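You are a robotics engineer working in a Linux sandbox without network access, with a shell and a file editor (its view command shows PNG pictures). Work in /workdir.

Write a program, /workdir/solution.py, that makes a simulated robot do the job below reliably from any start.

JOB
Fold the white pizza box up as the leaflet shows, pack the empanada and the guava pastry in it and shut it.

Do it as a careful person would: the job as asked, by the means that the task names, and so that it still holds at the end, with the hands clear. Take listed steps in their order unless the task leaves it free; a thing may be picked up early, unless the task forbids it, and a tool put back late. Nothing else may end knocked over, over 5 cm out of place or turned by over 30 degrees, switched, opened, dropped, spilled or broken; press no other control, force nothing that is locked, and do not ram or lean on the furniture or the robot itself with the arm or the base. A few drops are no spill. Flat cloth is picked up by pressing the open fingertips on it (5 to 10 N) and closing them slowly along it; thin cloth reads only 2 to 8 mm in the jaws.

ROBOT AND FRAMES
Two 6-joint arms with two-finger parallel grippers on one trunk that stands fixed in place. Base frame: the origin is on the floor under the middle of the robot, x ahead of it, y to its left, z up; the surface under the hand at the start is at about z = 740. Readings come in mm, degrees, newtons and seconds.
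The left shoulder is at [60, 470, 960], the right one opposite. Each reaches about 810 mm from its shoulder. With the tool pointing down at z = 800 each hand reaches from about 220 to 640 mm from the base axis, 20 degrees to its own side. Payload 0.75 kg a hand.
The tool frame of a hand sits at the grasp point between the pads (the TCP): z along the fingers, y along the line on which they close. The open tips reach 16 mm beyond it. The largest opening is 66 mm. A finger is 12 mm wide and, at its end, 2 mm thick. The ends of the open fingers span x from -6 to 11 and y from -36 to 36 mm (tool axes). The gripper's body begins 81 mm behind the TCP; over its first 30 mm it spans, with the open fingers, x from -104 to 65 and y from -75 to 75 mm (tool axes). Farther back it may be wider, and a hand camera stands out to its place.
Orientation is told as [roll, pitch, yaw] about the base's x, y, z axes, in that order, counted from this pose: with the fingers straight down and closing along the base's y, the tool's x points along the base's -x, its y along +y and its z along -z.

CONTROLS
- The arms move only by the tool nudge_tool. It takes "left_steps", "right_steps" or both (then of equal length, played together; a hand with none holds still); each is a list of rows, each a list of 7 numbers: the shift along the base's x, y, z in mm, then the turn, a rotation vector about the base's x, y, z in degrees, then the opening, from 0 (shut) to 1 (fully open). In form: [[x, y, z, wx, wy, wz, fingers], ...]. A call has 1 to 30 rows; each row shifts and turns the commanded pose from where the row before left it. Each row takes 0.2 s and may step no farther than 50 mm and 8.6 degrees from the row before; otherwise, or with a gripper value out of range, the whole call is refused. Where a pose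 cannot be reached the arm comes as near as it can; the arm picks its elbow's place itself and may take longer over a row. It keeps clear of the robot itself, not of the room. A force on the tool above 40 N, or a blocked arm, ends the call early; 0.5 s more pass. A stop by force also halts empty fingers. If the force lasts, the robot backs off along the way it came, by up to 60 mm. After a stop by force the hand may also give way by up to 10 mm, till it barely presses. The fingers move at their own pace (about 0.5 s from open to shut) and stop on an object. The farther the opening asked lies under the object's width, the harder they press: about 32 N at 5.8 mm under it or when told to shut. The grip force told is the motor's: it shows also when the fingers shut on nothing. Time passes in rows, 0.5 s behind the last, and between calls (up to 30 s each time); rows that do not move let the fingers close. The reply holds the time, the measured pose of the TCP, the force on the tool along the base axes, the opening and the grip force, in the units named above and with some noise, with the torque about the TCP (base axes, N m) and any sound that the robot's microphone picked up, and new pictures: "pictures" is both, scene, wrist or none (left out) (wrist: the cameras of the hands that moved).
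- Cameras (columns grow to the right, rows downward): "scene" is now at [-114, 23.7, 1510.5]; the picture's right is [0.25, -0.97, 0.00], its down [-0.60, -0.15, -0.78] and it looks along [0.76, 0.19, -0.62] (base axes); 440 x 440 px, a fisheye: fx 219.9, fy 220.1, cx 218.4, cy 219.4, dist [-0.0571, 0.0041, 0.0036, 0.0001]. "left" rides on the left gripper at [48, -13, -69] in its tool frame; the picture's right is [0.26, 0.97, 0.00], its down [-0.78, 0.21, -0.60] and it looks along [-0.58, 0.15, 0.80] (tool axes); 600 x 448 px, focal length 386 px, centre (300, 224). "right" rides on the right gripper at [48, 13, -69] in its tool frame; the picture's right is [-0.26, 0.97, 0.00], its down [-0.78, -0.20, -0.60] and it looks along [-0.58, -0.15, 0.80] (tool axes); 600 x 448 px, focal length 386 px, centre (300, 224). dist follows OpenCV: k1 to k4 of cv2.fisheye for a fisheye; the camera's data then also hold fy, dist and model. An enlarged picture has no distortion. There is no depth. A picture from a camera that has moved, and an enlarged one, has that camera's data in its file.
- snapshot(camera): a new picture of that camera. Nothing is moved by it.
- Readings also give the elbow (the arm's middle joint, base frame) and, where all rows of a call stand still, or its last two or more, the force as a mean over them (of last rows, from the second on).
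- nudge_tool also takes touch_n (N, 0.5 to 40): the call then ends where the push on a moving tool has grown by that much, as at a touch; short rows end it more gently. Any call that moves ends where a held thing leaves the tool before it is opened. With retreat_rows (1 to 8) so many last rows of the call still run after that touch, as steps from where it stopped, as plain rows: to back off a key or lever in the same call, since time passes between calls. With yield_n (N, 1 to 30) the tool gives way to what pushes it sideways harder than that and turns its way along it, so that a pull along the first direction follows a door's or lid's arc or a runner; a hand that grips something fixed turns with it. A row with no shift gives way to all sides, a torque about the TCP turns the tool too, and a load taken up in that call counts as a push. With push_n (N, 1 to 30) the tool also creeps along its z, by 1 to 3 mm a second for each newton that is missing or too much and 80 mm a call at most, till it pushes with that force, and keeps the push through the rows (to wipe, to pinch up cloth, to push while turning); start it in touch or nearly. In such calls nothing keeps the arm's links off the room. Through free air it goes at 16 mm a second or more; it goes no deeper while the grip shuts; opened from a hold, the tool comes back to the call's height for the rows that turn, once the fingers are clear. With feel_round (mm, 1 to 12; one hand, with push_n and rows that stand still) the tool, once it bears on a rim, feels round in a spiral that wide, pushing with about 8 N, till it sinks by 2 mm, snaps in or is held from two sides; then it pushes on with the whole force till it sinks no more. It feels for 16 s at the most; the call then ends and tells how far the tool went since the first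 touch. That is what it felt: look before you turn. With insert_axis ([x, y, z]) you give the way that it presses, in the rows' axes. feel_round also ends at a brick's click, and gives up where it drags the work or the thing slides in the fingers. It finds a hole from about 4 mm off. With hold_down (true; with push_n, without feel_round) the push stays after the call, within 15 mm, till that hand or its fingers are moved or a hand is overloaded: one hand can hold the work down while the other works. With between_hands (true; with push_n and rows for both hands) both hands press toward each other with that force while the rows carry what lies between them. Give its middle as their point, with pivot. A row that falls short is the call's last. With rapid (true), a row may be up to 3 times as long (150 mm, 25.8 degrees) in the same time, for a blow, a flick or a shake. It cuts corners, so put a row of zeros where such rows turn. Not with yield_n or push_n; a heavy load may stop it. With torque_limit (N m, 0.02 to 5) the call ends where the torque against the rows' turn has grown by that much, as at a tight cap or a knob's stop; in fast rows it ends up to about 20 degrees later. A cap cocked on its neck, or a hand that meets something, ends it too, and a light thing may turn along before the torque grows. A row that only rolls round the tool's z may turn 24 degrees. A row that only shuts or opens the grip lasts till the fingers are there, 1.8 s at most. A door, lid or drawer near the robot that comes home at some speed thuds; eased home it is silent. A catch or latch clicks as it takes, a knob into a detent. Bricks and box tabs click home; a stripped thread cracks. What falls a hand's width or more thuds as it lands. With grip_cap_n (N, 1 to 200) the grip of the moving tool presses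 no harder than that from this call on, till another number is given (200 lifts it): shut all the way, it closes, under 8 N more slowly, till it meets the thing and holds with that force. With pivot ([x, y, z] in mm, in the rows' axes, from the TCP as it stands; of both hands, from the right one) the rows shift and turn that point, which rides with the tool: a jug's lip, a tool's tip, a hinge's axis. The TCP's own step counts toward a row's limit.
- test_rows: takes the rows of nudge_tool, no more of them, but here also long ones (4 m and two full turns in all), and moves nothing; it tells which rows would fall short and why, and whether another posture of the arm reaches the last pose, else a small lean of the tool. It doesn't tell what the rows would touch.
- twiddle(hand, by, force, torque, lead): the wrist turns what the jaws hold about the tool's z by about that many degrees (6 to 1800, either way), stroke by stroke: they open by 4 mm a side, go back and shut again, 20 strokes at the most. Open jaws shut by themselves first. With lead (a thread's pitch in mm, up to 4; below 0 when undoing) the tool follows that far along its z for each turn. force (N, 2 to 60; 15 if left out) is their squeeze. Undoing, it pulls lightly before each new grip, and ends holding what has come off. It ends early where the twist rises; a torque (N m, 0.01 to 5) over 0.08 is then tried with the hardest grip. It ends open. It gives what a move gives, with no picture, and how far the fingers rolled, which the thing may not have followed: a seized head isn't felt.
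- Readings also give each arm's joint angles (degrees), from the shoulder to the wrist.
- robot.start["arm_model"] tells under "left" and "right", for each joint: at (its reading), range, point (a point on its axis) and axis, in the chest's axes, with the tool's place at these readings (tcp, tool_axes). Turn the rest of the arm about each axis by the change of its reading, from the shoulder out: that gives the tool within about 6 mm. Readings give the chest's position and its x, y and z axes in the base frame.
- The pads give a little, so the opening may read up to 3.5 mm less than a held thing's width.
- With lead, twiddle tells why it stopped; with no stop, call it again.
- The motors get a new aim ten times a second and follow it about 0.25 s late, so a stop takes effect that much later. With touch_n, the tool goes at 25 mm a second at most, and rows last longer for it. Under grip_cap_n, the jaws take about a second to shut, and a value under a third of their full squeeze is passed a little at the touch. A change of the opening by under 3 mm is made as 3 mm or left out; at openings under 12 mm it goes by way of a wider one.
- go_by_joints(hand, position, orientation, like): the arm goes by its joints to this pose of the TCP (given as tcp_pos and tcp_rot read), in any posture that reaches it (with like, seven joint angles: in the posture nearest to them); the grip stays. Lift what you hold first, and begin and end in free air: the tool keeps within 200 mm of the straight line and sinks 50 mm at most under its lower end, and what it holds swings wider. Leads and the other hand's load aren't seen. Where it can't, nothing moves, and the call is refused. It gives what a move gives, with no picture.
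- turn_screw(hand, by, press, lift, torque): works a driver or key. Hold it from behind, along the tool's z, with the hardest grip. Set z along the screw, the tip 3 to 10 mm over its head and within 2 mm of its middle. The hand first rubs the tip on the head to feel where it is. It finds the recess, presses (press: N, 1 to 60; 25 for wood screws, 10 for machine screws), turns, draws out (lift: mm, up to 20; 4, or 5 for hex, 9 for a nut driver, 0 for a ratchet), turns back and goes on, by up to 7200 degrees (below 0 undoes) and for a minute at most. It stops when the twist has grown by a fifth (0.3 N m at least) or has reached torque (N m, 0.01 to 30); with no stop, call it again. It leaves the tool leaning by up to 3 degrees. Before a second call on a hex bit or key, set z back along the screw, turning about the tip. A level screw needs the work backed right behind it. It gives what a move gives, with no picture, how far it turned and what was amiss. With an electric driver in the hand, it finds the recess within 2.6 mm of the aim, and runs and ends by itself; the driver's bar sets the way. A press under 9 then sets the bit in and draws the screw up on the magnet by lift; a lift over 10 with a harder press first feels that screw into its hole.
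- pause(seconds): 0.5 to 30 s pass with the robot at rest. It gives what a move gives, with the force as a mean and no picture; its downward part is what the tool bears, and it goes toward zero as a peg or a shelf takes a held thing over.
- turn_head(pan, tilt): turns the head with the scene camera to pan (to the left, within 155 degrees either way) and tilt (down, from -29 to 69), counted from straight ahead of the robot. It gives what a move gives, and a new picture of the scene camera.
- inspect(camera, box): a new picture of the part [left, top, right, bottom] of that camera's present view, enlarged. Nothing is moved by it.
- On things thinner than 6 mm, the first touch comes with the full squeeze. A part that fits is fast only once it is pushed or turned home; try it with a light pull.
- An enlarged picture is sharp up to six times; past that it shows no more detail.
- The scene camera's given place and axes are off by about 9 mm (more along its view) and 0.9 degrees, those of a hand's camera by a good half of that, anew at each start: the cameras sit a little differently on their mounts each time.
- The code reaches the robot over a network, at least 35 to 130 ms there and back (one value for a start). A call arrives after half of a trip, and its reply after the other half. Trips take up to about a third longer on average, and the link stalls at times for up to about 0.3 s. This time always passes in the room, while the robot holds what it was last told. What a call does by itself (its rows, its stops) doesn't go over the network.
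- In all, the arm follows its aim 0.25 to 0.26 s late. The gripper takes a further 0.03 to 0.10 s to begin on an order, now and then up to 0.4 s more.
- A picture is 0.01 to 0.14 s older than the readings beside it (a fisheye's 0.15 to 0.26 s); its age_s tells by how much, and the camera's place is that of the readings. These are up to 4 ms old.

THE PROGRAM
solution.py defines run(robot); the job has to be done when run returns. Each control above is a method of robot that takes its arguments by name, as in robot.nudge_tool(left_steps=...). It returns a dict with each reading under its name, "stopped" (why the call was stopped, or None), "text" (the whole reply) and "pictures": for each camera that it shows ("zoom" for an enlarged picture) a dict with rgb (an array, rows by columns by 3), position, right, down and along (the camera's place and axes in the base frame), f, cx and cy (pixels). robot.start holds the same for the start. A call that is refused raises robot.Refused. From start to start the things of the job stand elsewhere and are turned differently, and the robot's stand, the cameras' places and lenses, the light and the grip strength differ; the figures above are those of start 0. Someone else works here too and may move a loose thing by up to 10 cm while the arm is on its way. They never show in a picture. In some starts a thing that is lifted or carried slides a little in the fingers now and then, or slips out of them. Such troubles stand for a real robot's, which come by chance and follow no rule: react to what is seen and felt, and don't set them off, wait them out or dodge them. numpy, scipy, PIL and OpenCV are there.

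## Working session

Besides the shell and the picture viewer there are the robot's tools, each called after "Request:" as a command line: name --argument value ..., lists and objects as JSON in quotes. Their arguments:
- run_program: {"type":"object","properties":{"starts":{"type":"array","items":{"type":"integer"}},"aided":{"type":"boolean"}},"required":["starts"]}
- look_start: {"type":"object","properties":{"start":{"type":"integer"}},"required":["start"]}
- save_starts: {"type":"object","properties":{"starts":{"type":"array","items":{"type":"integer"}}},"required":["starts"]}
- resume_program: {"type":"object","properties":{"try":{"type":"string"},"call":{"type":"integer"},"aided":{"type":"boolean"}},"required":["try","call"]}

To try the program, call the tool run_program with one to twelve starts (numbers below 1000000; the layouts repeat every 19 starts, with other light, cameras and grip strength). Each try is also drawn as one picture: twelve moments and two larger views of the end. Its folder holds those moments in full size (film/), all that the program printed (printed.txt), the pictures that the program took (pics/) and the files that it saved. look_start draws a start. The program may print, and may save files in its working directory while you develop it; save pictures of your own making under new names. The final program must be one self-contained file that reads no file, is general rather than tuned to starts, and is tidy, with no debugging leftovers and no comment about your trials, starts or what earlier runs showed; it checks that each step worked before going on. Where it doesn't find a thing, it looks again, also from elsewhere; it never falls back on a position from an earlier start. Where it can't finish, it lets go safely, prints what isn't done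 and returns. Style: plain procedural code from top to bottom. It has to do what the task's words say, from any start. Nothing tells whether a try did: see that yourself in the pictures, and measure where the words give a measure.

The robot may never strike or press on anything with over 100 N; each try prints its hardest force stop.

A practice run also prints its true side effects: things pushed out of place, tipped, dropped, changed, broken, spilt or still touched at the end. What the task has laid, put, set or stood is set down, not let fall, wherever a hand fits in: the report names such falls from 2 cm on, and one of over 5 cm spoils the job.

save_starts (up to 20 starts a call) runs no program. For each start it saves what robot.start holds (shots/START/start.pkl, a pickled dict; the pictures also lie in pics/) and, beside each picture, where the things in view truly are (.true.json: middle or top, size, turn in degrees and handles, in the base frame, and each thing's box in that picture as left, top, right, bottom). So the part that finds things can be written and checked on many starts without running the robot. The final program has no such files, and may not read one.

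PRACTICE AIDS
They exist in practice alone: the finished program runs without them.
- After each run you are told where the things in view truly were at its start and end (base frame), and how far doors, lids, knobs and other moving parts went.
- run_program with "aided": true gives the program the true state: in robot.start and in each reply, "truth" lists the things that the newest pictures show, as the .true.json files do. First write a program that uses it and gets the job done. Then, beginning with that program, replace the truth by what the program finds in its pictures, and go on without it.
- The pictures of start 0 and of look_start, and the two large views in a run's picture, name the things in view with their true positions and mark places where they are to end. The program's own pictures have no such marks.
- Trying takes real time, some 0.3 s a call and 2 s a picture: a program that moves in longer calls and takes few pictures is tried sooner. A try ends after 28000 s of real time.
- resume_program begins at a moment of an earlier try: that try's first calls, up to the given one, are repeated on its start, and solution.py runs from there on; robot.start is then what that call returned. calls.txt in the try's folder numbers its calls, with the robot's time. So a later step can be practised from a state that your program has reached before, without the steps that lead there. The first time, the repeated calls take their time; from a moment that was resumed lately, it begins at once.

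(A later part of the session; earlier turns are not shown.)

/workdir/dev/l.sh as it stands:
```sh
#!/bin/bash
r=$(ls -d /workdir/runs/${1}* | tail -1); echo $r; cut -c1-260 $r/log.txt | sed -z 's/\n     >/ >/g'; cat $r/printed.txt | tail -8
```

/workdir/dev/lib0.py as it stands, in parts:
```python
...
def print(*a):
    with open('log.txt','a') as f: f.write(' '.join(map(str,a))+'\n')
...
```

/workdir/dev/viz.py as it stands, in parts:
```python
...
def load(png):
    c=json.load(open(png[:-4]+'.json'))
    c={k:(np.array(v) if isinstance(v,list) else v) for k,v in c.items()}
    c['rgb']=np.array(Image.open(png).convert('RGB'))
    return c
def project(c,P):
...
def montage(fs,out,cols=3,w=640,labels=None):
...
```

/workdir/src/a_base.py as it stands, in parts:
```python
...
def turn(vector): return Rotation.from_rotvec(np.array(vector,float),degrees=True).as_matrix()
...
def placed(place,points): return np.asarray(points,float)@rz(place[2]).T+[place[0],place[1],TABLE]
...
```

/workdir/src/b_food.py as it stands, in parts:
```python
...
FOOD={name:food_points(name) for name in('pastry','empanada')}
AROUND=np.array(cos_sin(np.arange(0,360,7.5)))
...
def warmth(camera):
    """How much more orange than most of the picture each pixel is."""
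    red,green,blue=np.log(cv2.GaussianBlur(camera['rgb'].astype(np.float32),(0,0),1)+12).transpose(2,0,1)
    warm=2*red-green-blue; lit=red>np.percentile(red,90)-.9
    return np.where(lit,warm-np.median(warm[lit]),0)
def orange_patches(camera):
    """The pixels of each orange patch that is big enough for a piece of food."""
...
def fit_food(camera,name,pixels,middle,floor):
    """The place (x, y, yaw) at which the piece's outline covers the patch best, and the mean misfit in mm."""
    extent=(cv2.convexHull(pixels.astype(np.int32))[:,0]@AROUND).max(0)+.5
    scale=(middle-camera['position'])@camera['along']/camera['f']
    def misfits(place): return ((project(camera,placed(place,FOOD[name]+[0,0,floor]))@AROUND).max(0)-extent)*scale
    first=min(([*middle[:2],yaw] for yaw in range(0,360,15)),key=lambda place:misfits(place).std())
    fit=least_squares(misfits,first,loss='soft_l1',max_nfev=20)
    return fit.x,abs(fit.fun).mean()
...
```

```bash
cd /workdir/src && cat > t_food.py <<'E'
import sys,json,glob
sys.path.insert(0,'/workdir/dev')
from viz import load,project,montage
exec(open('a_base.py').read()); exec(open('b_food.py').read())
np.set_printoptions(precision=1,suppress=True)
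ims=[]
for s in (0,2,9,12,13,16):
    c=load(f'../shots/{s}/pics/000_right.png'); w=warmth(c)
    ims.append(cv2.applyColorMap(np.clip(w*170,0,255).astype(np.uint8),cv2.COLORMAP_JET)[...,::-1].copy())
    for px,m in orange_patches(c):
        print(s,len(px),m,[(k,*fit_food(c,k,px,m,4)) for k in FOOD])
montage(ims,'../pics/m.png',3,500)
E
python3 t_food.py | sed 's/array//g; s/np.float64//g' | cut -c1-170
```

```text
0 2574 [ 362.2 -234.9  755. ] [('pastry', ([ 372.1, -242.6,   89.8]), (15.083023209473446)), ('empanada', ([ 368.1, -228.5,   82.5]), (13.554085873902586))]
0 515 [ 961.3 -511.7  755. ] [('pastry', ([ 958.5, -510.6,  153. ]), (19.574191269472323)), ('empanada', ([ 955.2, -502.5,  329.2]), (23.91996085314305))]
0 1154 [1024.9 -608.1  755. ] [('pastry', ([1009. , -603.9,  231.7]), (29.47646492593988)), ('empanada', ([1032.9, -618.3,  250.2]), (32.44320079813738))]
0 4529 [ 364.9 -220.7  755. ] [('pastry', ([ 371.2, -220.1,   81.3]), (8.974198831784976)), ('empanada', ([ 376.6, -225.3,  258.6]), (8.169272137395152))]
0 623 [ 951.5 -506.   755. ] [('pastry', ([ 940.1, -500.1,  333. ]), (22.558765016496363)), ('empanada', ([ 927.7, -490.2,  326.3]), (27.169323953164042))]
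0 1155 [1024.9 -608.2  755. ] [('pastry', ([1009. , -603.9,  231.7]), (29.53304538103241)), ('empanada', ([1032.8, -618.2,  250.2]), (32.50078392937976))]
0 4616 [ 365.  -220.6  755. ] [('pastry', ([ 371.1, -219.5,   82.5]), (8.771195018783752)), ('empanada', ([ 376.5, -224.6,  258.2]), (7.855529165326526))]
0 4081 [ 459.8 -201.   755. ] [('pastry', ([ 463.5, -202.9,   90.4]), (4.220806388443475)), ('empanada', ([ 453. , -202.5,   92.3]), (5.227965976137462))]
0 660 [ 950.8 -505.3  755. ] [('pastry', ([ 941.8, -501. ,  153. ]), (22.52449362458464)), ('empanada', ([ 933.4, -492.4,  326.4]), (27.075200671726396))]
0 1158 [1025.  -608.6  755. ] [('pastry', ([1009. , -603.9,   51.7]), (29.989055208919847)), ('empanada', ([1032.9, -618.2,  250.2]), (32.95605784542217))]
0 4678 [ 365.1 -220.5  755. ] [('pastry', ([ 371.2, -219.5,   82.5]), (8.633653814124004)), ('empanada', ([ 376.8, -224.7,  258.6]), (7.703738324123241))]
0 4271 [ 460.1 -200.4  755. ] [('pastry', ([ 463.1, -202.4,   91.3]), (3.65740920547864)), ('empanada', ([ 453. , -201.5,   90. ]), (4.9505914543375775))]
0 1245 [ 845.2 -457.3  755. ] [('pastry', ([ 771. , -436.1,  156.8]), (49.843317510005214)), ('empanada', ([ 749.1, -426.5,  328.8]), (53.838112812806095))]
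0 785 [ 784.1 -786.1  755. ] [('pastry', ([ 773.3, -773.9,  127.9]), (24.886188317837945)), ('empanada', ([ 774.7, -766.4,  301.4]), (29.740393243295586))]
0 1158 [1025.  -608.6  755. ] [('pastry', ([1009. , -603.9,   51.7]), (29.989055208919847)), ('empanada', ([1032.9, -618.2,  250.2]), (32.95605784542217))]
0 4745 [ 365.2 -220.6  755. ] [('pastry', ([ 370.6, -219.2,   82.5]), (8.45872585792081)), ('empanada', ([ 376.6, -224.2,  258.2]), (7.266487495551335))]
0 4372 [ 460.2 -200.3  755. ] [('pastry', ([ 463.1, -202.4,   91.8]), (3.3440573746316176)), ('empanada', ([ 453.3, -201.5,   90.3]), (4.881557606614122))]
0 1353 [ 464.3 -576.9  755. ] [('pastry', ([ 462.5, -573.9,  162. ]), (8.619097156070923)), ('empanada', ([ 469. , -571.3,  352. ]), (6.23895041699578))]
0 1358 [ 840.5 -455.1  755. ] [('pastry', ([ 763.4, -433.2,  158.5]), (49.586148993757185)), ('empanada', ([ 748.5, -426.1,  328.6]), (53.689988500940295))]
0 1328 [ 800.4 -805.3  755. ] [('pastry', ([ 747.7, -740.8,  126.6]), (51.83751942625104)), ('empanada', ([ 741.3, -738.7,  131.8]), (57.65472429063272))]
0 1158 [1025.  -608.6  755. ] [('pastry', ([1009. , -603.9,   51.7]), (29.989055208919847)), ('empanada', ([1032.9, -618.2,  250.2]), (32.95605784542217))]
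2 3114 [ 364.4 -194.8  755. ] [('pastry', ([ 372.2, -188.5,  283.2]), (7.5816572019254425)), ('empanada', ([ 362.2, -202. ,  124.5]), (7.069741344798007))]
2 2938 [ 848.8 -500.4  755. ] [('pastry', ([ 759.5, -457.5,  250.4]), (36.77169371722715)), ('empanada', ([ 775. , -461.9,  253.9]), (40.808635559948904))]
2 4968 [ 368.4 -187.4  755. ] [('pastry', ([ 370. , -188.7,  283.1]), (6.384965469057259)), ('empanada', ([ 381.2, -190.8,  286.7]), (4.154750092770993))]
2 2923 [ 463.3 -170.6  755. ] [('pastry', ([ 469.6, -171.7,  280.2]), (8.136873066043535)), ('empanada', ([ 460.3, -176.9,  109.3]), (6.657778503054826))]
2 5086 [ 368.4 -187.3  755. ] [('pastry', ([ 369.4, -188.5,  103.1]), (6.171035860593347)), ('empanada', ([ 380.8, -190.4,  286.7]), (3.809910349557109))]
2 3541 [ 464.9 -167.3  755. ] [('pastry', ([ 471. , -170.8,   95.6]), (5.511725727060958)), ('empanada', ([ 460.1, -171.5,   96.5]), (5.178101940152061))]
2 5211 [ 368.4 -187.3  755. ] [('pastry', ([ 369.3, -188.8,  283.1]), (5.90358316789689)), ('empanada', ([ 380.5, -190.1,  286.6]), (3.449962513278212))]
2 3678 [ 465.1 -167.2  755. ] [('pastry', ([ 470.5, -170.4,   95.8]), (5.052613296879864)), ('empanada', ([ 459.9, -171.1,   95.9]), (4.974839666521641))]
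2 1627 [ 427.7 -505.4  755. ] [('pastry', ([ 428.7, -500.8,  144.3]), (9.312646934602439)), ('empanada', ([ 442.4, -509.9,  329.4]), (4.94321172780342))]
2 5302 [ 368.4 -187.2  755. ] [('pastry', ([ 369.1, -188.6,  283.1]), (5.76966640041415)), ('empanada', ([ 380.3, -189.8,  286.5]), (3.2561970478144295))]
2 3768 [ 465.2 -167.1  755. ] [('pastry', ([ 470.1, -170. ,   95.3]), (4.764535628257225)), ('empanada', ([ 459.6, -170.6,   94.6]), (4.946505983280133))]
2 1803 [ 428.2 -505.   755. ] [('pastry', ([ 427.1, -497.4,  146.1]), (8.280911692356893)), ('empanada', ([ 440.6, -505.5,  332.5]), (4.459534197140939))]
9 1133 [ 829.6 -490.   755. ] [('pastry', ([ 823.3, -479.5,  265.5]), (19.39381917802117)), ('empanada', ([ 851.2, -495.2,  249.4]), (22.396925305169503))]
9 1777 [ 774.6 -441.9  755. ] [('pastry', ([ 700.4, -403.1,  247.8]), (43.265492370848484)), ('empanada', ([ 699.1, -408.5,   59.3]), (46.71701611741397))]
9 3797 [ 305.5 -199.   755. ] [('pastry', ([ 317.2, -199.1,   75.3]), (12.213058393515832)), ('empanada', ([ 323.1, -206.3,  256.4]), (10.856558651363528))]
9 3618 [ 390.8 -198.1  755. ] [('pastry', ([ 396.7, -184. ,  265.7]), (5.128081178247843)), ('empanada', ([ 385.1, -197.1,  118.2]), (4.183277320498061))]
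9 1913 [ 770.  -438.1  755. ] [('pastry', ([ 700.2, -406.5,  224.1]), (43.38945213288695)), ('empanada', ([ 699.4, -408.7,   59.4]), (46.82720717389906))]
9 4141 [ 305.4 -197.3  755. ] [('pastry', ([ 316.8, -198.7,   75.3]), (12.048557390285154)), ('empanada', ([ 323.2, -205.6,  256.3]), (10.615109490091648))]
9 6163 [ 395.6 -187.8  755. ] [('pastry', ([ 396.5, -183.8,   86.2]), (2.158699279907587)), ('empanada', ([ 387.7, -188.5,   96.9]), (5.013312696764165))]
9 1016 [ 622.5 -600.8  755. ] [('pastry', ([ 620.3, -592.9,  127.4]), (19.08131674903573)), ('empanada', ([ 626.7, -594. ,  302.8]), (23.219547258733638))]
9 2069 [ 766.6 -434.9  755. ] [('pastry', ([ 696.8, -400.5,  247.6]), (43.321749678112205)), ('empanada', ([ 696. , -406.2,   59.5]), (46.753423604754175))]
9 4194 [ 305.5 -197.3  755. ] [('pastry', ([ 316.8, -198.7,   75.3]), (11.938043724111623)), ('empanada', ([ 323.2, -205.6,  256.3]), (10.499685091724684))]
9 7219 [ 396.4 -183.2  755. ] [('pastry', ([ 396.9, -183.5,   86.2]), (0.8689755242410911)), ('empanada', ([ 389.5, -185.5,   87.7]), (4.920340100577586))]
9 1112 [ 621.6 -599.1  755. ] [('pastry', ([ 616.1, -587.5,  126.7]), (20.309093505133294)), ('empanada', ([ 611.4, -595.3,  129. ]), (24.949910202669372))]
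9 2235 [ 764.5 -433.   755. ] [('pastry', ([ 699.8, -401.3,  427.8]), (43.60183820319559)), ('empanada', ([ 691.3, -402.7,   59.5]), (47.01829685262575))]
12 4359 [ 375.8 -333.   755. ] [('pastry', ([ 380.5, -324.9,   91.4]), (7.908320685283044)), ('empanada', ([ 372.6, -338.6,  127.8]), (7.114175835995719))]
12 861 [ 823.  -632.1  755. ] [('pastry', ([ 821.5, -632.1,   88.2]), (8.32637199936005)), ('empanada', ([ 829.1, -641.8,   61.9]), (10.58041875905967))]
12 7685 [ 380.7 -322.3  755. ] [('pastry', ([ 379.5, -324.7,  102.9]), (6.063719562902411)), ('empanada', ([ 393.1, -324.1,  280.2]), (2.6506141107565946))]
12 966 [ 821.2 -628.3  755. ] [('pastry', ([ 816.9, -629. ,  274.6]), (9.811040060890951)), ('empanada', ([ 827.2, -639.9,   62.8]), (12.339057649738693))]
12 7962 [ 380.8 -321.8  755. ] [('pastry', ([ 378.8, -322.1,   89.3]), (5.880101985624897)), ('empanada', ([ 392.9, -323.7,  280. ]), (2.445243547930699))]
12 3877 [ 482.3 -319.1  755. ] [('pastry', ([ 490.3, -317.7,   86.8]), (6.352331738036903)), ('empanada', ([ 477.7, -325.7,  108.4]), (5.026744419213569))]
12 1570 [ 762.7 -583.3  755. ] [('pastry', ([ 718.2, -569.5,   65.2]), (33.90805777430862)), ('empanada', ([ 709.5, -570.3,   64.9]), (37.65298848122551))]
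12 8078 [ 380.9 -321.8  755. ] [('pastry', ([ 378.7, -322.4,  273.3]), (5.769804387094318)), ('empanada', ([ 392.7, -323.4,  280.1]), (2.221486304692648))]
12 4782 [ 485.6 -315.6  755. ] [('pastry', ([ 489.7, -316.8,   86.8]), (4.125216547500502)), ('empanada', ([ 479.1, -317. ,   90.2]), (4.818286860317731))]
12 1705 [ 759.4 -580.4  755. ] [('pastry', ([ 719.4, -569.6,   65.2]), (34.013508481923274)), ('empanada', ([ 710.4, -568.5,   60.7]), (37.73813276037606))]
12 8173 [ 380.8 -321.7  755. ] [('pastry', ([ 379. , -323.1,   96.1]), (5.712791669577162)), ('empanada', ([ 392.6, -323.5,  279.9]), (1.9959015604966635))]
12 4883 [ 486.  -315.4  755. ] [('pastry', ([ 489.1, -316.9,   85.1]), (3.804426865994049)), ('empanada', ([ 479.2, -316.8,   89.6]), (4.748325716605485))]
12 1845 [ 755.5 -577.6  755. ] [('pastry', ([ 716.7, -570.3,   51.1]), (34.151422859427925)), ('empanada', ([ 706.9, -566. ,   60.7]), (37.889776577940175))]
12 1013 [ 679.4 -811.7  755. ] [('pastry', ([ 671.6, -798.1,  128.3]), (18.77002372312958)), ('empanada', ([ 675.3, -812.4,  130. ]), (23.570335686650576))]
13 2379 [ 431.1 -197.7  755. ] [('pastry', ([ 441.3, -192.4,  286.1]), (10.146085418810983)), ('empanada', ([ 434.8, -208.4,  134.7]), (8.358081412208774))]
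13 2269 [ 857.9 -481.6  755. ] [('pastry', ([ 791.5, -441.2,  319.8]), (30.718619024476514)), ('empanada', ([ 779.4, -433.3,  148.1]), (35.53460532227829))]
13 3650 [ 431.9 -186.9  755. ] [('pastry', ([ 438. , -187.8,  100.3]), (7.201189828126481)), ('empanada', ([ 446.5, -192. ,  285.5]), (5.093878296148678))]
13 2481 [ 526.9 -174.9  755. ] [('pastry', ([ 534.4, -177.6,   94.9]), (8.148674635171455)), ('empanada', ([ 523.7, -179.9,  102.5]), (6.420421306639422))]
13 2437 [ 854.1 -478.2  755. ] [('pastry', ([ 784.3, -435.3,  314. ]), (33.539840848641525)), ('empanada', ([ 773.4, -427.9,  148.1]), (38.43807317314229))]
13 3763 [ 432.  -186.7  755. ] [('pastry', ([ 436. , -187.5,  285.1]), (6.8767906778423225)), ('empanada', ([ 445.8, -191.3,  285.8]), (4.704167998889255))]
13 2868 [ 528.1 -172.5  755. ] [('pastry', ([ 534. , -177.3,   94.9]), (6.043580598227834)), ('empanada', ([ 523.9, -176.5,   92.6]), (5.112908795374196))]
13 3013 [ 807.3 -444.7  755. ] [('pastry', ([ 657.5, -360.9,  319.8]), (61.04289225056133)), ('empanada', ([ 645.9, -348.1,  315.2]), (64.92478808095508))]
13 3861 [ 431.9 -186.6  755. ] [('pastry', ([ 435.5, -187.5,  105.1]), (6.583887733931171)), ('empanada', ([ 446. , -191.3,  284. ]), (4.3373378470125505))]
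13 1405 [ 456.2 -473.7  755. ] [('pastry', ([ 456.3, -472. ,  322.5]), (9.524463662732503)), ('empanada', ([ 469. , -478.5,  326.7]), (4.877857478628184))]
13 2991 [ 528.5 -172.3  755. ] [('pastry', ([ 533.7, -176.5,   94.9]), (5.406234673762771)), ('empanada', ([ 524.2, -176. ,   91.3]), (4.880929831953488))]
13 3153 [ 801.8 -440.7  755. ] [('pastry', ([ 658.2, -360.7,  139.9]), (60.9775421913639)), ('empanada', ([ 652.3, -349.6,  316.5]), (65.11122890015237))]
13 3934 [ 432.  -186.6  755. ] [('pastry', ([ 435.1, -188. ,  105.1]), (6.339885047018693)), ('empanada', ([ 445.8, -191.1,  283.9]), (4.048372767300649))]
13 1558 [ 456.3 -473.2  755. ] [('pastry', ([ 456. , -469.2,  323.6]), (9.009020518110143)), ('empanada', ([ 469. , -476.9,  328. ]), (4.411243955514831))]
13 3068 [ 528.5 -172.3  755. ] [('pastry', ([ 533.1, -176.4,   94.9]), (5.125252070478695)), ('empanada', ([ 523.6, -175.9,   90.9]), (4.875321844099146))]
13 3282 [ 796.7 -436.9  755. ] [('pastry', ([ 655.2, -358.7,  320.1]), (60.91664343289306)), ('empanada', ([ 644.8, -346.2,  316.5]), (64.71266565760298))]
16 4309 [ 351.  -208.5  755. ] [('pastry', ([ 364.4, -212.8,  -14.7]), (7.6948722251226656)), ('empanada', ([ 372.1, -205.9,   -4.1]), (5.175058232223678))]
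16 1376 [ 840.1 -459.3  755. ] [('pastry', ([ 828.8, -454.7,   83.7]), (14.347571878867434)), ('empanada', ([ 826.7, -459. ,   63.8]), (17.336072384545492))]
16 995 [ 876.  -533.8  755. ] [('pastry', ([ 882.7, -538.6,  131.7]), (4.8096934411053995)), ('empanada', ([ 885.3, -554.3,  120.4]), (3.7852606552983743))]
16 6293 [ 361.2 -205.2  755. ] [('pastry', ([ 363.9, -209.1,   -7.8]), (5.823162157616665)), ('empanada', ([ 371.3, -203.9,   -0.8]), (2.547770096960049))]
16 1523 [ 837.8 -455.6  755. ] [('pastry', ([ 817.8, -446.6,   83.7]), (17.280371368387346)), ('empanada', ([ 839. , -458.6,  250.1]), (20.301073063248726))]
16 995 [ 876.  -533.8  755. ] [('pastry', ([ 882.7, -538.6,  131.7]), (4.8096934411053995)), ('empanada', ([ 885.3, -554.3,  120.4]), (3.7852606552983743))]
16 6434 [ 361.5 -205.1  755. ] [('pastry', ([ 363.8, -208.9,   -7.4]), (5.649012535956334)), ('empanada', ([ 370.9, -203.3,    0. ]), (2.3089868581952886))]
16 1599 [ 836.4 -454.1  755. ] [('pastry', ([ 814.2, -444.1,   83.8]), (18.12872035125029)), ('empanada', ([ 837.3, -456.5,  250.2]), (21.14622575550327))]
16 995 [ 876.  -533.8  755. ] [('pastry', ([ 882.7, -538.6,  131.7]), (4.8096934411053995)), ('empanada', ([ 885.3, -554.3,  120.4]), (3.7852606552983743))]
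16 5016 [ 373.1 -108.4  755. ] [('pastry', ([ 370.9, -105.7,   -5.8]), (2.294020279588983)), ('empanada', ([ 373.2, -116. ,  170.5]), (4.761841944360082))]
16 6584 [ 361.6 -205.1  755. ] [('pastry', ([ 364. , -208.7,   -3.3]), (5.595139235232551)), ('empanada', ([ 370.4, -202.7,    0.8]), (2.0163100145363537))]
16 1914 [ 657.3 -607.3  755. ] [('pastry', ([ 612.8, -557.5,  118.8]), (38.352401215993716)), ('empanada', ([ 632.3, -594.3,   94.2]), (44.47770498108722))]
16 2217 [ 789.8 -417.3  755. ] [('pastry', ([ 714. , -382.2,  238.3]), (41.61256275171169)), ('empanada', ([ 745.3, -399.4, -105.4]), (45.95196144814764))]
16 995 [ 876.  -533.8  755. ] [('pastry', ([ 882.7, -538.6,  131.7]), (4.8096934411053995)), ('empanada', ([ 885.3, -554.3,  120.4]), (3.7852606552983743))]
16 6780 [ 369.  -107.5  755. ] [('pastry', ([ 370.8, -105.7,   -5.9]), (2.05662355553423)), ('empanada', ([ 373.5, -115.9,  170.6]), (4.734881865311663))]
16 6683 [ 361.6 -205.1  755. ] [('pastry', ([ 363.7, -208.8,   -3.1]), (5.392262914252197)), ('empanada', ([ 369.7, -202.2,    2.2]), (1.7448567640714714))]
16 2158 [ 655.5 -604.5  755. ] [('pastry', ([ 607.3, -551.3,  118.6]), (40.31707502841538)), ('empanada', ([ 603.4, -548.7,  129.8]), (46.255971345671476))]
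16 2347 [ 786.2 -414.6  755. ] [('pastry', ([ 710.9, -383.6,   45.1]), (41.899402893114605)), ('empanada', ([ 701.6, -381.1,   60.5]), (45.36557785339698))]
16 995 [ 876.  -533.8  755. ] [('pastry', ([ 882.7, -538.6,  131.7]), (4.8096934411053995)), ('empanada', ([ 885.3, -554.3,  120.4]), (3.7852606552983743))]
```

View /workdir/pics/m.png

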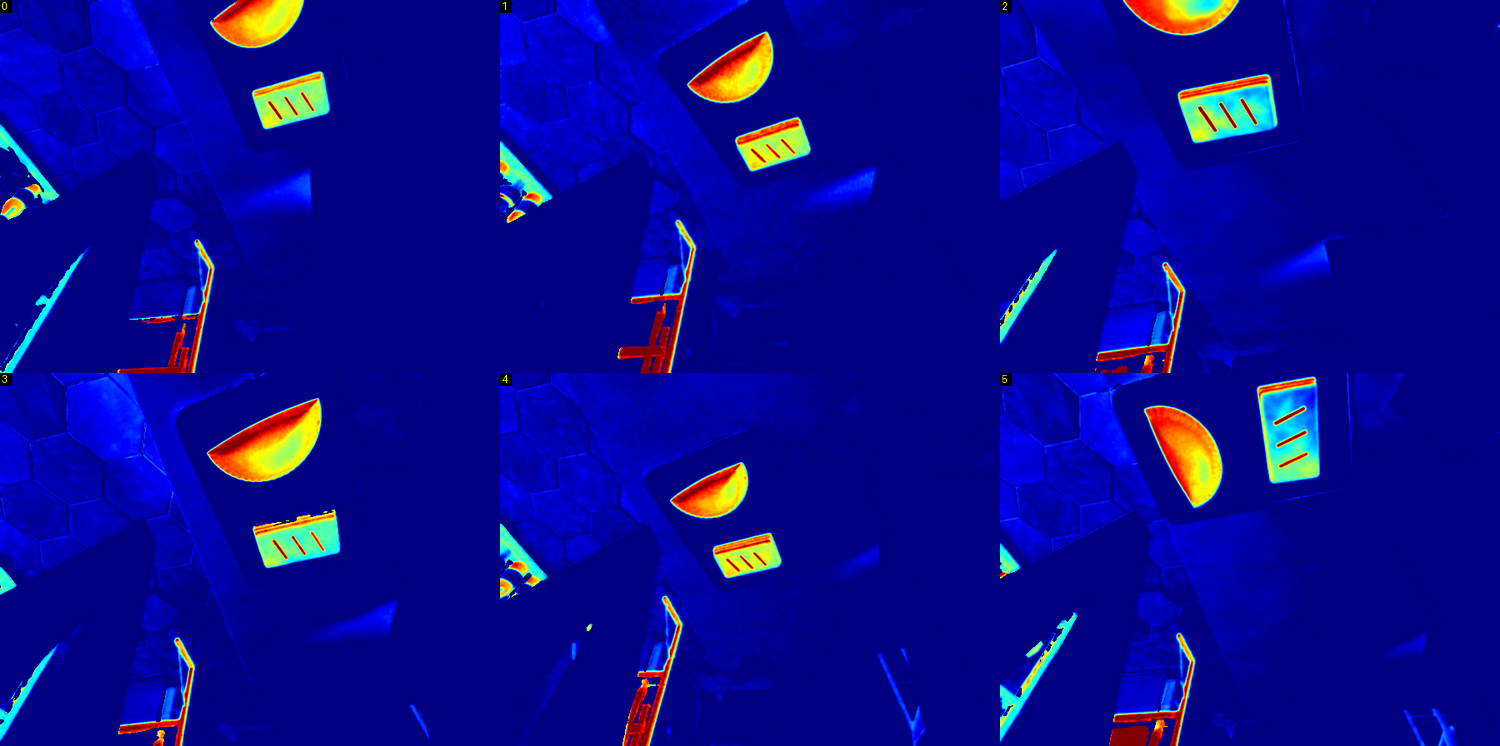

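```bash
cd /workdir/src && cat > t_food.py <<'E'
import sys,json,glob
sys.path.insert(0,'/workdir/dev')
from viz import load,project,montage
exec(open('a_base.py').read()); exec(open('b_food.py').read())
np.set_printoptions(precision=1,suppress=True)
ims=[]
for s in (2,12,13,16,14,17):
    c=load(f'../shots/{s}/pics/000_right.png'); w=warmth(c); T={t['name'].split()[-1]:t for t in json.load(open(f'../shots/{s}/pics/000_right.true.json'))['things']}
    n,L=cv2.connectedComponents(cv2.morphologyEx((w>.25).astype(np.uint8),cv2.MORPH_OPEN,np.ones((3,3))))
    ext={}
    for k in FOOD:
        b=T[k]['box']; l=L[(b[1]+b[3])//2,(b[0]+b[2])//2]; ext[k]=(np.argwhere(L==l)[:,::-1]@AROUND).max(0)+.5
    def cam(x): R=turn(x[3:]); return dict(c,position=c['position']+x[:3],right=R@c['right'],down=R@c['down'],along=R@c['along'])
    P={k:placed([*T[k]['centre'][:2],T[k]['yaw']],FOOD[k]+[0,0,4]) for k in FOOD}
    f=least_squares(lambda x:np.r_[np.concatenate([(project(cam(x),P[k])@AROUND).max(0)-ext[k] for k in FOOD]),x[:3]/8,x[3:]/3],np.zeros(6))
    print(s,f.x,abs(f.fun).mean(),T['pastry']['size'],T['empanada']['size'])
    im=cv2.resize(c['rgb'],None,fx=3,fy=3,interpolation=cv2.INTER_CUBIC)
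    U=[]
    for k in FOOD:
        uv=project(cam(f.x),P[k])*3+1; U+=list(uv); cv2.polylines(im,[cv2.convexHull(uv.astype(np.int32))],True,(0,255,0),1)
    lo=np.maximum(np.min(U,0).astype(int)-20,0); hi=np.max(U,0).astype(int)+20
    ims.append(im[lo[1]:hi[1],lo[0]:hi[0]])
montage(ims,'../pics/m.png',3,500)
E
python3 t_food.py | cut -c1-170
```

```text
2 [-16.5  -1.1  -0.3  -2.5  -7.    1.2] 0.8691427454426532 [90.0, 52.0, 23.0] [110.0, 56.0, 22.0]
12 [-22.    1.3   3.9  -0.9  -3.3   2.4] 1.2142245318097202 [90.0, 52.0, 23.0] [110.0, 56.0, 22.0]
13 [-22.5  -9.2   2.6  -2.7  -5.8   3.6] 0.6449687838218822 [90.0, 52.0, 23.0] [110.0, 56.0, 22.0]
16 [ 15.  -11.3  12.1  -0.8   0.4   2. ] 0.9369571186024868 [90.0, 52.0, 23.0] [110.0, 56.0, 22.0]
14 [-34.9  -2.5  11.9   5.1  -0.9   0.6] 0.9085944387935155 [90.0, 52.0, 23.0] [110.0, 56.0, 22.0]Traceback (most recent call last):
  File "/workdir/src/t_food.py", line 12, in <module>
    b=T[k]['box']; l=L[(b[1]+b[3])//2,(b[0]+b[2])//2]; ext[k]=(np.argwhere(L==l)[:,::-1]@AROUND).max(0)+.5
      ~~~~^^^^^^^
KeyError: 'box'
```

View /workdir/pics/m.png

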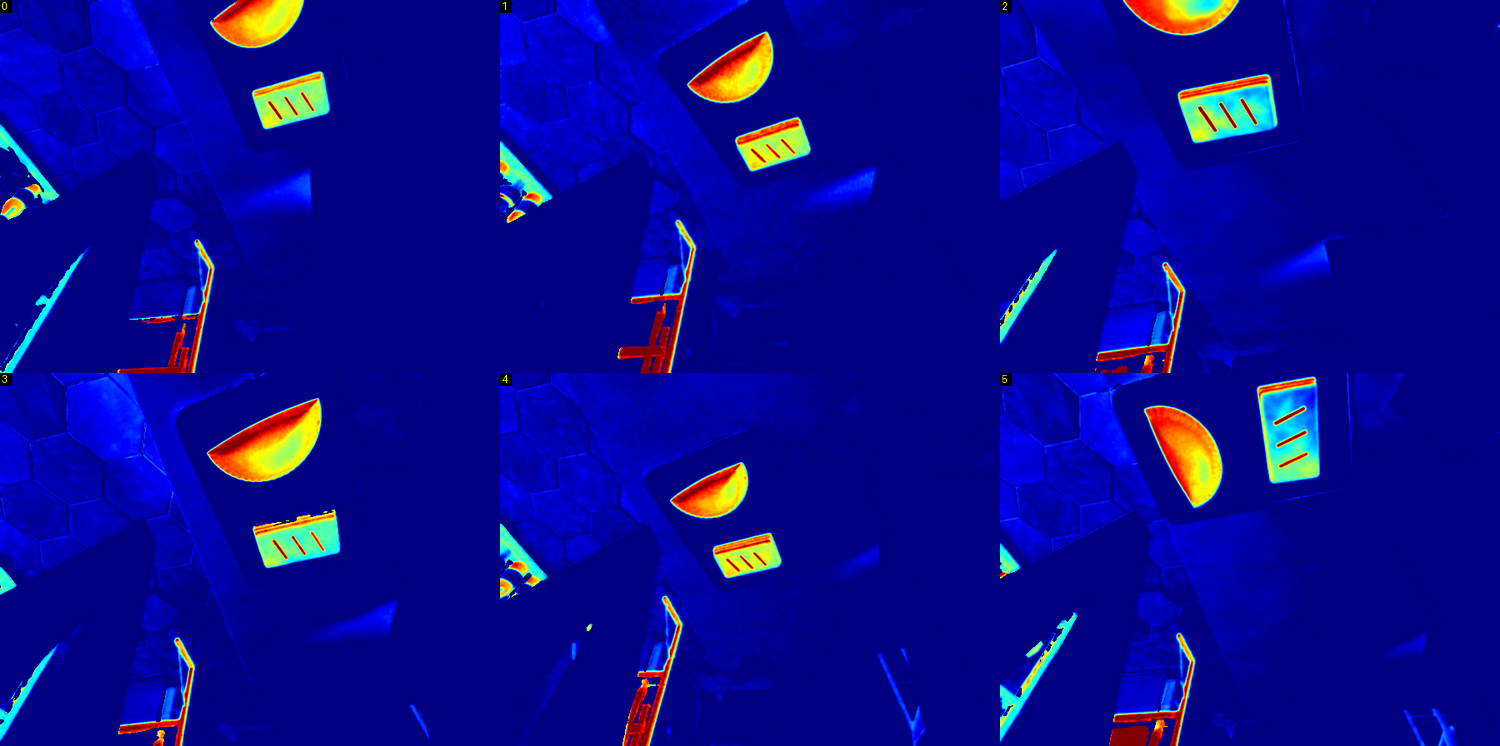

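```bash
cd /workdir; for r in 047 048 049 050 051 060; do echo "== $r"; sed -n '/^def main/,$p' runs/${r}_start9/solution.py | grep -v '^def run' | cut -c1-220; done; dev/l.sh 048 | cut -c1-170 | awk '{$4="";$3=$3}1' | grep '>' | cut -c1-200; dev/l.sh 051 | cut -c1-200
```

```text
== 047
def main(robot):
    restore(robot,'025',24)
    truth_box()
    carry(*fold_side(-1),[345,115,0])
    truth_box()
    repress(1)
    for h,s,k in(('right',1,'RFE'),('right',-1,'LFE'),('left',-1,'LBE'),('left',1,'RBE')):
        fold_ear(h,s); need(k,40)
    truth_box()
    raise_front(); shots('')
    roll_front()
    truth_box(); shots('')
== 048
def main(robot):
    restore(robot,'047',47)
    for h,s,k in(('right',1,'RFE'),('right',-1,'LFE'),('left',-1,'LBE'),('left',1,'RBE')):
        truth_box(); fold_ear(h,s); need(k,40)
    truth_box()
    raise_front(); shots('')
    roll_front()
    truth_box(); shots('')
== 049
def main(robot):
    restore(robot,'048',83)
    for l in(8,14,20,26,14,6,0):
        go('twist%d'%l,right=at((0,-83,17),aim(l,90,0),0,push=(0,3,0)),n=3,rest=2,pictures='wrist')
    R=aim(0,90,0)
    go('open',right=[at((0,-83,16),R,.5)]*3)
    go('open',right=at((0,-83,75),R,.5))
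    truth_box(); shots('')
== 050
def main(robot):
    restore(robot,'048',82)
    go('pre',right=[at((0,-80,16),aim(0,90,0),.42),at((0,-80,12),aim(-6,90,0),.42)],n=2,rest=2)
    go('shut',right=at((0,-83,12),aim(-6,90,0),0),rest=4)
    for l in(-4,-2,0,2,4,6):
        go('twist%d'%l,right=at((0,-83,12),aim(l,90,0),0),n=2,rest=2,pictures='wrist')
        if S.ang['WT']+S.ang['IW']>177: break
    go('down',right=at((0,-83,12),aim(-3,90,0),0),n=2,rest=2,pictures='wrist')
    R=aim(0,90,0)
    go('open',right=[at((0,-83,12),R,.5)]*3)
    go('open',right=at((0,-83,75),R,.5))
    truth_box(); shots('')
== 051
def main(robot):
    restore(robot,'050',85)
    for f in(20,14,11,9,7,5,3):
        go('cap%d'%f,right=at((0,-85,12),aim(-4,90,0),0),n=2,rest=6,pictures='wrist',grip_cap_n=f); log(S.r['right_finger_force'])
    R=aim(0,90,0)
    go('open',right=[at((0,-83,12),R,.5)]*3,grip_cap_n=200)
    go('open',right=at((0,-83,75),R,.5))
    truth_box(); shots('')
== 060
def main(robot):
    restore(robot,'051',94)
    truth_box(); S.folds=dict(LS=90,RS=90,FW=90,WT=90,IW=90,LBE=72,RBE=72); S.watch=list(S.folds)
    S.watch=S.watch[:5]; crease_ear(1); crease_ear(-1); shots(''); need('LBE',84); need('RBE',84)
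    loosen_lid(); raise_lid(); shots('')
    for s in(1,-1):
        wall,bend=(54,25) if DRY else (S.ang['BW'],S.ang['LID'])
        twist_wing(s,wall,bend,62,s,145); shots('')
    wall,bend=(54,25) if DRY else (S.ang['BW'],S.ang['LID'])
    twist_flap(wall,bend); shots('')
49 ear r  121.0,-111.0,45.6 err -0.7,-1.1,0.6 F -5,-6,2 w0 r533 > box=(337,110,741,0,0)
50 ear r  49.1,-84.6,43.3 err 0.1,-3.0,-1.7 F -7,-11,2 w0 r511 > RS=84 RFE=111
51 off r  70.1,-115.8,96.6 err 0.9,-0.6,1.6 F -1,0,-6 w0 r498 > RS=80 RFE=57
53 ear r  -122.1,-111.3,47.0 err -0.4,-1.4,2.0 F 0,-1,2 w0 r434 > box=(336,112,741,0,0)
54 ear r  -50.3,-83.7,42.5 err -1.3,-2.1,-2.5 F -5,-10,3 w0 r493 > LS=92 LFE=112 box=(337,112,741,1,0)
55 off r  -69.5,-116.1,96.5 err -0.3,-0.9,1.5 F 1,-1,-6 w0 r457 > LS=84 LFE=57
57 ear r  -53.0,-19.6,2.2 err -1.0,-2.6,-0.7 F -1,-3,26 w0 r510 > box=(336,116,741,1,0)
58 ear l  -50.0,71.3,44.2 err 1.5,0.9,-0.8 F -5,6,4 w0 r324 > LS=82 LBE=139 box=(337,116,741,1,0)
59 off l  -69.8,114.9,95.7 err -0.6,-0.3,0.7 F -1,1,-7 w0 r285 > LS=79 LBE=73
61 ear r  63.6,-18.2,1.1 err -0.4,-1.2,-1.8 F 6,9,23 w0 r569 > box=(336,114,741,1,0)
62 ear l  50.7,72.1,44.3 err -0.9,1.7,-0.7 F -7,7,4 w0 r348 > RS=78 RBE=136 box=(336,115,741,1,0)
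63 off l  70.1,116.3,95.9 err 0.9,1.0,0.9 F -2,0,-6 w0 r342 > RS=77 RBE=71
65 pre r  0.1,-194.3,21.6 err 0.1,0.7,1.6 F -1,0,1 w66 r489 > box=(334,109,741,0,0)
68 lift r  -1.4,-161.3,54.8 err -1.4,4.0,4.0 F -6,-15,1 w66 r529 > FW=11 WT=38 IW=18
69 out r  0.6,-201.0,6.2 err 0.6,-1.6,-0.8 F 3,4,-1 w66 r417 > FW=-0.0 WT=14 IW=4.0
72 curl r  -0.9,-138.7,48.4 err -0.9,-1.3,-1.0 F -7,-16,2 w66 r548 > FW=13 WT=65 IW=17
73 curl r  -1.3,-115.3,40.2 err -1.3,-0.4,-0.8 F -8,-18,4 w66 r567 > LS=80 RS=78 LFE=72 WT=105 IW=14
74 let r  0.6,-134.9,-0.1 err 0.6,-3.9,-2.1 F -6,-11,3 w66 r431 > LS=81 RS=79 LFE=57 FW=4.9 WT=57 IW=5.5 box=(335,109,741,0,0)
75 up r  0.1,-92.7,43.4 err 0.1,-0.2,-0.7 F -7,-12,3 w66 r459 > LS=69 RS=68 LFE=100 FW=88 WT=43 IW=4.6
77 round r  0.5,-135.7,69.7 err 0.5,-0.7,-0.3 F 1,2,4 w66 r422 > LFE=65 FW=41 WT=44
78 roll r  -0.5,-77.1,67.5 err -0.5,0.1,0.6 F -5,-8,6 w66 r465 > LS=73 RS=72 LFE=86 FW=63 WT=76 IW=8.6
79 roll r  -0.4,-67.2,50.6 err -0.4,1.1,-1.7 F -6,-5,7 w66 r474 > LS=90 RS=89 LFE=88 FW=66 WT=95 IW=13
80 roll r  0.4,-66.7,44.2 err 0.4,-4.2,2.8 F -11,-21,21 w41 r469 > LS=91 RS=91 LFE=95 FW=70 WT=74 IW=42
81 roll r  1.2,-64.8,25.3 err 1.2,-1.6,-1.5 F -4,-15,7 w28 r528 > LS=90 RS=90 LFE=90 FW=90 WT=94 IW=47
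82 roll r  1.1,-72.8,17.7 err 1.1,-1.8,-0.2 F -6,-20,6 w21 r570 > WT=97 IW=60
83 shut r  1.2,-82.3,17.2 err 1.2,0.7,1.2 F 9,10,1 w19 r568 > FW=89 WT=96 IW=64
84 open r  0.3,-82.2,18.0 err 0.3,0.8,2.0 F -4,-5,-1 w33 r568 > IW=54
85 open r  0.0,-84.0,73.3 err 0.0,-1.0,-1.7 F 1,-0,-5 w32 r573 > LS=84 RS=81 LFE=82 FW=48 WT=57 IW=33
/workdir/runs/051_start9
86 cap20 r at 0.7,-87.0,13.8 err 0.7,-2.0,1.8 F 7,11,0 w9 r586 
20.4
87 cap14 r at 0.8,-87.1,13.8 err 0.8,-2.1,1.8 F 3,3,7 w9 r586  > box=(337,110,741,1,0)
13.8
88 cap11 r at 0.9,-87.1,12.8 err 0.9,-2.1,0.8 F 6,10,8 w9 r586  > WT=79 IW=101
10.0
   text: ['heard: click, click']
89 cap9 r at 0.9,-87.1,12.7 err 0.9,-2.1,0.7 F 6,9,8 w9 r586 
10.5
90 cap7 r at 0.9,-87.0,12.6 err 0.9,-2.0,0.6 F 4,6,8 w9 r587 
6.8
91 cap5 r at 0.9,-87.1,12.6 err 0.9,-2.1,0.6 F 2,2,4 w9 r587 
6.9
92 cap3 r at 1.2,-87.0,11.3 err 1.2,-2.0,-0.7 F -3,-8,5 w10 r586 
4.3
93 open r at -1.3,-86.1,5.8 err -1.3,-3.1,-6.2 F -3,-3,-4 w33 r574  > FW=90 IW=100
94 open r at 0.1,-84.1,73.4 err 0.1,-1.1,-1.6 F 1,0,-6 w33 r579 
TRUE [331.8 113.4   1.4] 5
```

```bash
cd /workdir; for r in 065 066; do echo "== $r"; dev/l.sh $r | cut -c1-170; done; sed -n '/^def main/,$p' runs/063_start9/solution.py;  sed -n '/^def main/,$p' runs/062_start9/solution.py; dev/l.sh 060 | grep '>' | cut -c1-170
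```

```text
== 065
/workdir/runs/065_start9
155 ease l at 1.6,41.3,81.8 err 1.6,-0.9,3.3 F 2,-2,4 w66/0 r304 
155 ease r at -1.1,-77.2,41.3 err -1.1,-2.2,-4.7 F 5,8,-5 w18/9 r453  > LID=55 box=(336,105,745,0,2)
156 open r at -0.0,-75.3,49.3 err -0.0,-0.3,1.3 F 7,8,-7 w30/0 r450  > LBE=90 LID=49 box=(336,100,741,0,0)
158 out r at -0.8,-85.7,136.5 err -0.8,-0.7,-0.1 F -6,-7,1 w0/25 r448 
160 tuck l at 2.4,34.0,70.3 err 2.4,0.8,2.3 F -0,6,0 w66/0 r324 
160 tuck r at 1.1,-76.0,75.0 err 1.1,-2.4,-2.0 F 2,0,2 w0/26 r452  > LID=64 FLAP=105 box=(337,99,741,0,0)
163 tuck l at 2.9,29.9,65.4 err 2.9,0.2,3.7 F -4,7,8 w66/0 r338 
163 tuck r at 0.8,-78.2,55.9 err 0.8,-2.7,-4.2 F 2,-1,1 w0/25 r450  > LID=71 FLAP=107 box=(337,98,741,0,0)
166 out r at 0.9,-124.4,102.5 err 0.9,0.6,2.5 F 6,7,-5 w0/26 r417  > FLAP=73 box=(336,97,741,0,0)
168 home l at 1.7,26.7,52.6 err 1.7,1.1,0.9 F -7,10,18 w66/1 r362  > LBE=97 LID=86 FLAP=28 > FLAP=24 box=(337,96,741,0,0)
172 off l at 0.3,25.7,150.7 err 0.3,0.1,0.5 F -1,0,-8 w66/0 r381  > LBE=88 BW=57 LID=55 FLAP=45 box=(334,63,741,0,0)
== 066
/workdir/runs/066_start9
166 tuck l at 0.1,38.9,54.5 err 0.1,1.8,-4.1 F 2,-2,6 w66/1 r337 
166 tuck r at 1.6,-77.4,62.1 err 1.6,-0.9,1.6 F 7,8,-6 w0/26 r440  > BW=90 LID=85 FLAP=93 box=(335,98,741,0,0) > LBE=90
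168 out r at 0.4,-125.2,101.6 err 0.4,-0.2,1.6 F 6,7,-5 w0/26 r404  > LID=86 FLAP=93 box=(334,98,741,0,0)
170 home l at -1.4,38.7,47.0 err -1.4,2.4,-4.6 F -1,2,14 w66/0 r336  > RS=90 LBE=91 BW=90 LID=92 FLAP=88
174 off l at 1.5,36.9,96.2 err 1.5,0.6,1.2 F -1,0,-6 w66/0 r340  > LBE=90 BW=89 LID=93 FLAP=87 box=(333,98,741,0,0)
176 off l at -0.3,36.9,164.6 err -0.3,0.6,1.6 F -0,1,-6 w66/0 r355 
def main(robot):
    restore(robot,'062',126)
    S.folds=dict(LS=90,RS=90,FW=90,WT=90,IW=90,LBE=90,RBE=90); S.watch=list(S.folds)
    for s in(-1,):
        wall,bend=(40,24) if DRY else (S.ang['BW'],S.ang['LID'])
        twist_wing(s,wall,bend,64,s,160); shots('')
    wall,bend=(40,24) if DRY else (S.ang['BW'],S.ang['LID'])
    twist_flap(wall,bend,125,-22 if DRY else S.ang['FLAP']); shots(''); need('LW',85); need('RW',85)
    wall,bend=(10,21) if DRY else (S.ang['BW'],S.ang['LID'])
    shut_lid(wall,bend)
def main(robot):
    restore(robot,'060',117)
    S.folds=dict(LS=90,RS=90,FW=90,WT=90,IW=90,LBE=90,RBE=90); S.watch=list(S.folds)
    for s in(1,-1):
        wall,bend=(40,24) if DRY else (S.ang['BW'],S.ang['LID'])
        twist_wing(s,wall,bend,56,s,158); shots('')
    wall,bend=(40,24) if DRY else (S.ang['BW'],S.ang['LID'])
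    twist_flap(wall,bend); shots(''); need('LW',85); need('RW',85)
    wall,bend=(10,21) if DRY else (S.ang['BW'],S.ang['LID'])
    shut_lid(wall,bend)
96 ear r at -2.0,-15.2,2.7 err -2.0,-1.2,-0.2 F -4,-7,27 w0/26 r551  > box=(335,114,741,1,0)
103 off l at -58.3,108.2,95.2 err -0.0,-0.1,0.2 F -1,0,-7 w0/26 r293  > LBE=89 RBE=96
105 pre l at -0.6,343.4,20.2 err -0.6,0.4,0.2 F 3,-1,4 w66/0 r267  > box=(336,114,741,1,0)
108 lift l at 0.8,281.6,140.8 err 0.8,1.9,3.4 F -2,3,-4 w66/0 r295  > LID=44 FLAP=3.3
109 out l at -0.6,345.0,4.9 err -0.6,-0.0,0.9 F -5,-2,4 w66/0 r298  > LID=12 FLAP=1.1
110 under l at -1.6,279.2,102.6 err -1.6,-0.6,-0.6 F 6,2,-7 w66/0 r282  > BW=2.6 LID=22
111 grip l at -0.9,273.3,112.3 err -0.9,0.8,-0.8 F 6,5,0 w2/33 r279  > BW=5.9 LID=32 FLAP=0.0
112 raise l at 0.0,9.0,202.5 err 0.0,2.6,-3.5 F -8,15,-5 w2/33 r555  > LBE=89 BW=85 LID=33
114 back l at 0.4,147.1,212.8 err 0.4,-0.8,-0.0 F 10,-5,-2 w2/33 r378  > LBE=89 BW=57 LID=22
115 open l at -0.6,149.1,213.8 err -0.6,1.2,1.0 F -4,3,-3 w66/0 r378  > BW=48 LID=23
116 out l at 0.3,160.6,273.0 err 0.3,1.3,1.3 F 0,-2,-6 w66/0 r408  > BW=40 LID=24
120 grip l at 93.0,177.8,140.2 err -1.5,0.2,-2.0 F 12,-1,-0 w2/33 r480  > LID=24
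121 twist l at 65.3,172.4,147.5 err 1.7,3.5,1.1 F 11,-7,-4 w2/34 r317  > BW=49 LID=10 FLAP=-20 RW=138
123 back l at 77.8,164.2,149.4 err -0.3,1.8,-0.3 F -8,6,-0 w2/33 r428  > BW=45 LID=18 FLAP=-8.7 RW=87 box=(336,115,741,1,0)
124 open l at 77.4,163.0,149.5 err -0.7,0.6,-0.2 F -8,4,-2 w17/0 r429  > BW=39 RW=82
129 grip l at -93.8,187.4,138.2 err 0.7,-1.1,2.2 F -1,1,1 w2/33 r125  > BW=41 LID=20 LW=0.8
130 twist l at -64.7,185.1,140.3 err -1.1,4.9,-0.8 F -10,8,1 w2/33 r333  > BW=45 LID=11 FLAP=-23 LW=139 box=(336,114,741,1,0)
132 back l at -76.9,175.7,146.1 err 1.2,1.6,1.2 F 7,-5,-3 w2/33 r290  > BW=46 LID=12 FLAP=-10 LW=88 box=(337,114,741,1,0)
133 open l at -77.4,174.7,146.3 err 0.7,0.6,1.4 F -1,1,2 w17/0 r290  > BW=39 LID=16 LW=82
138 grip l at 0.0,223.7,176.2 err 0.0,-0.2,0.1 F -6,-2,-4 w2/33 r298  > BW=38 LID=18 FLAP=-2.8
139 twist l at -0.0,289.0,35.3 err -0.0,4.1,1.0 F -4,7,5 w2/33 r349  > LID=8.7 FLAP=125
141 back l at 0.2,273.0,105.7 err 0.2,0.1,1.4 F -0,0,-1 w2/33 r310  > LID=21 FLAP=69
143 out l at -0.5,261.4,173.9 err -0.5,0.3,0.5 F 0,1,-7 w20/0 r342  > BW=9.8
```

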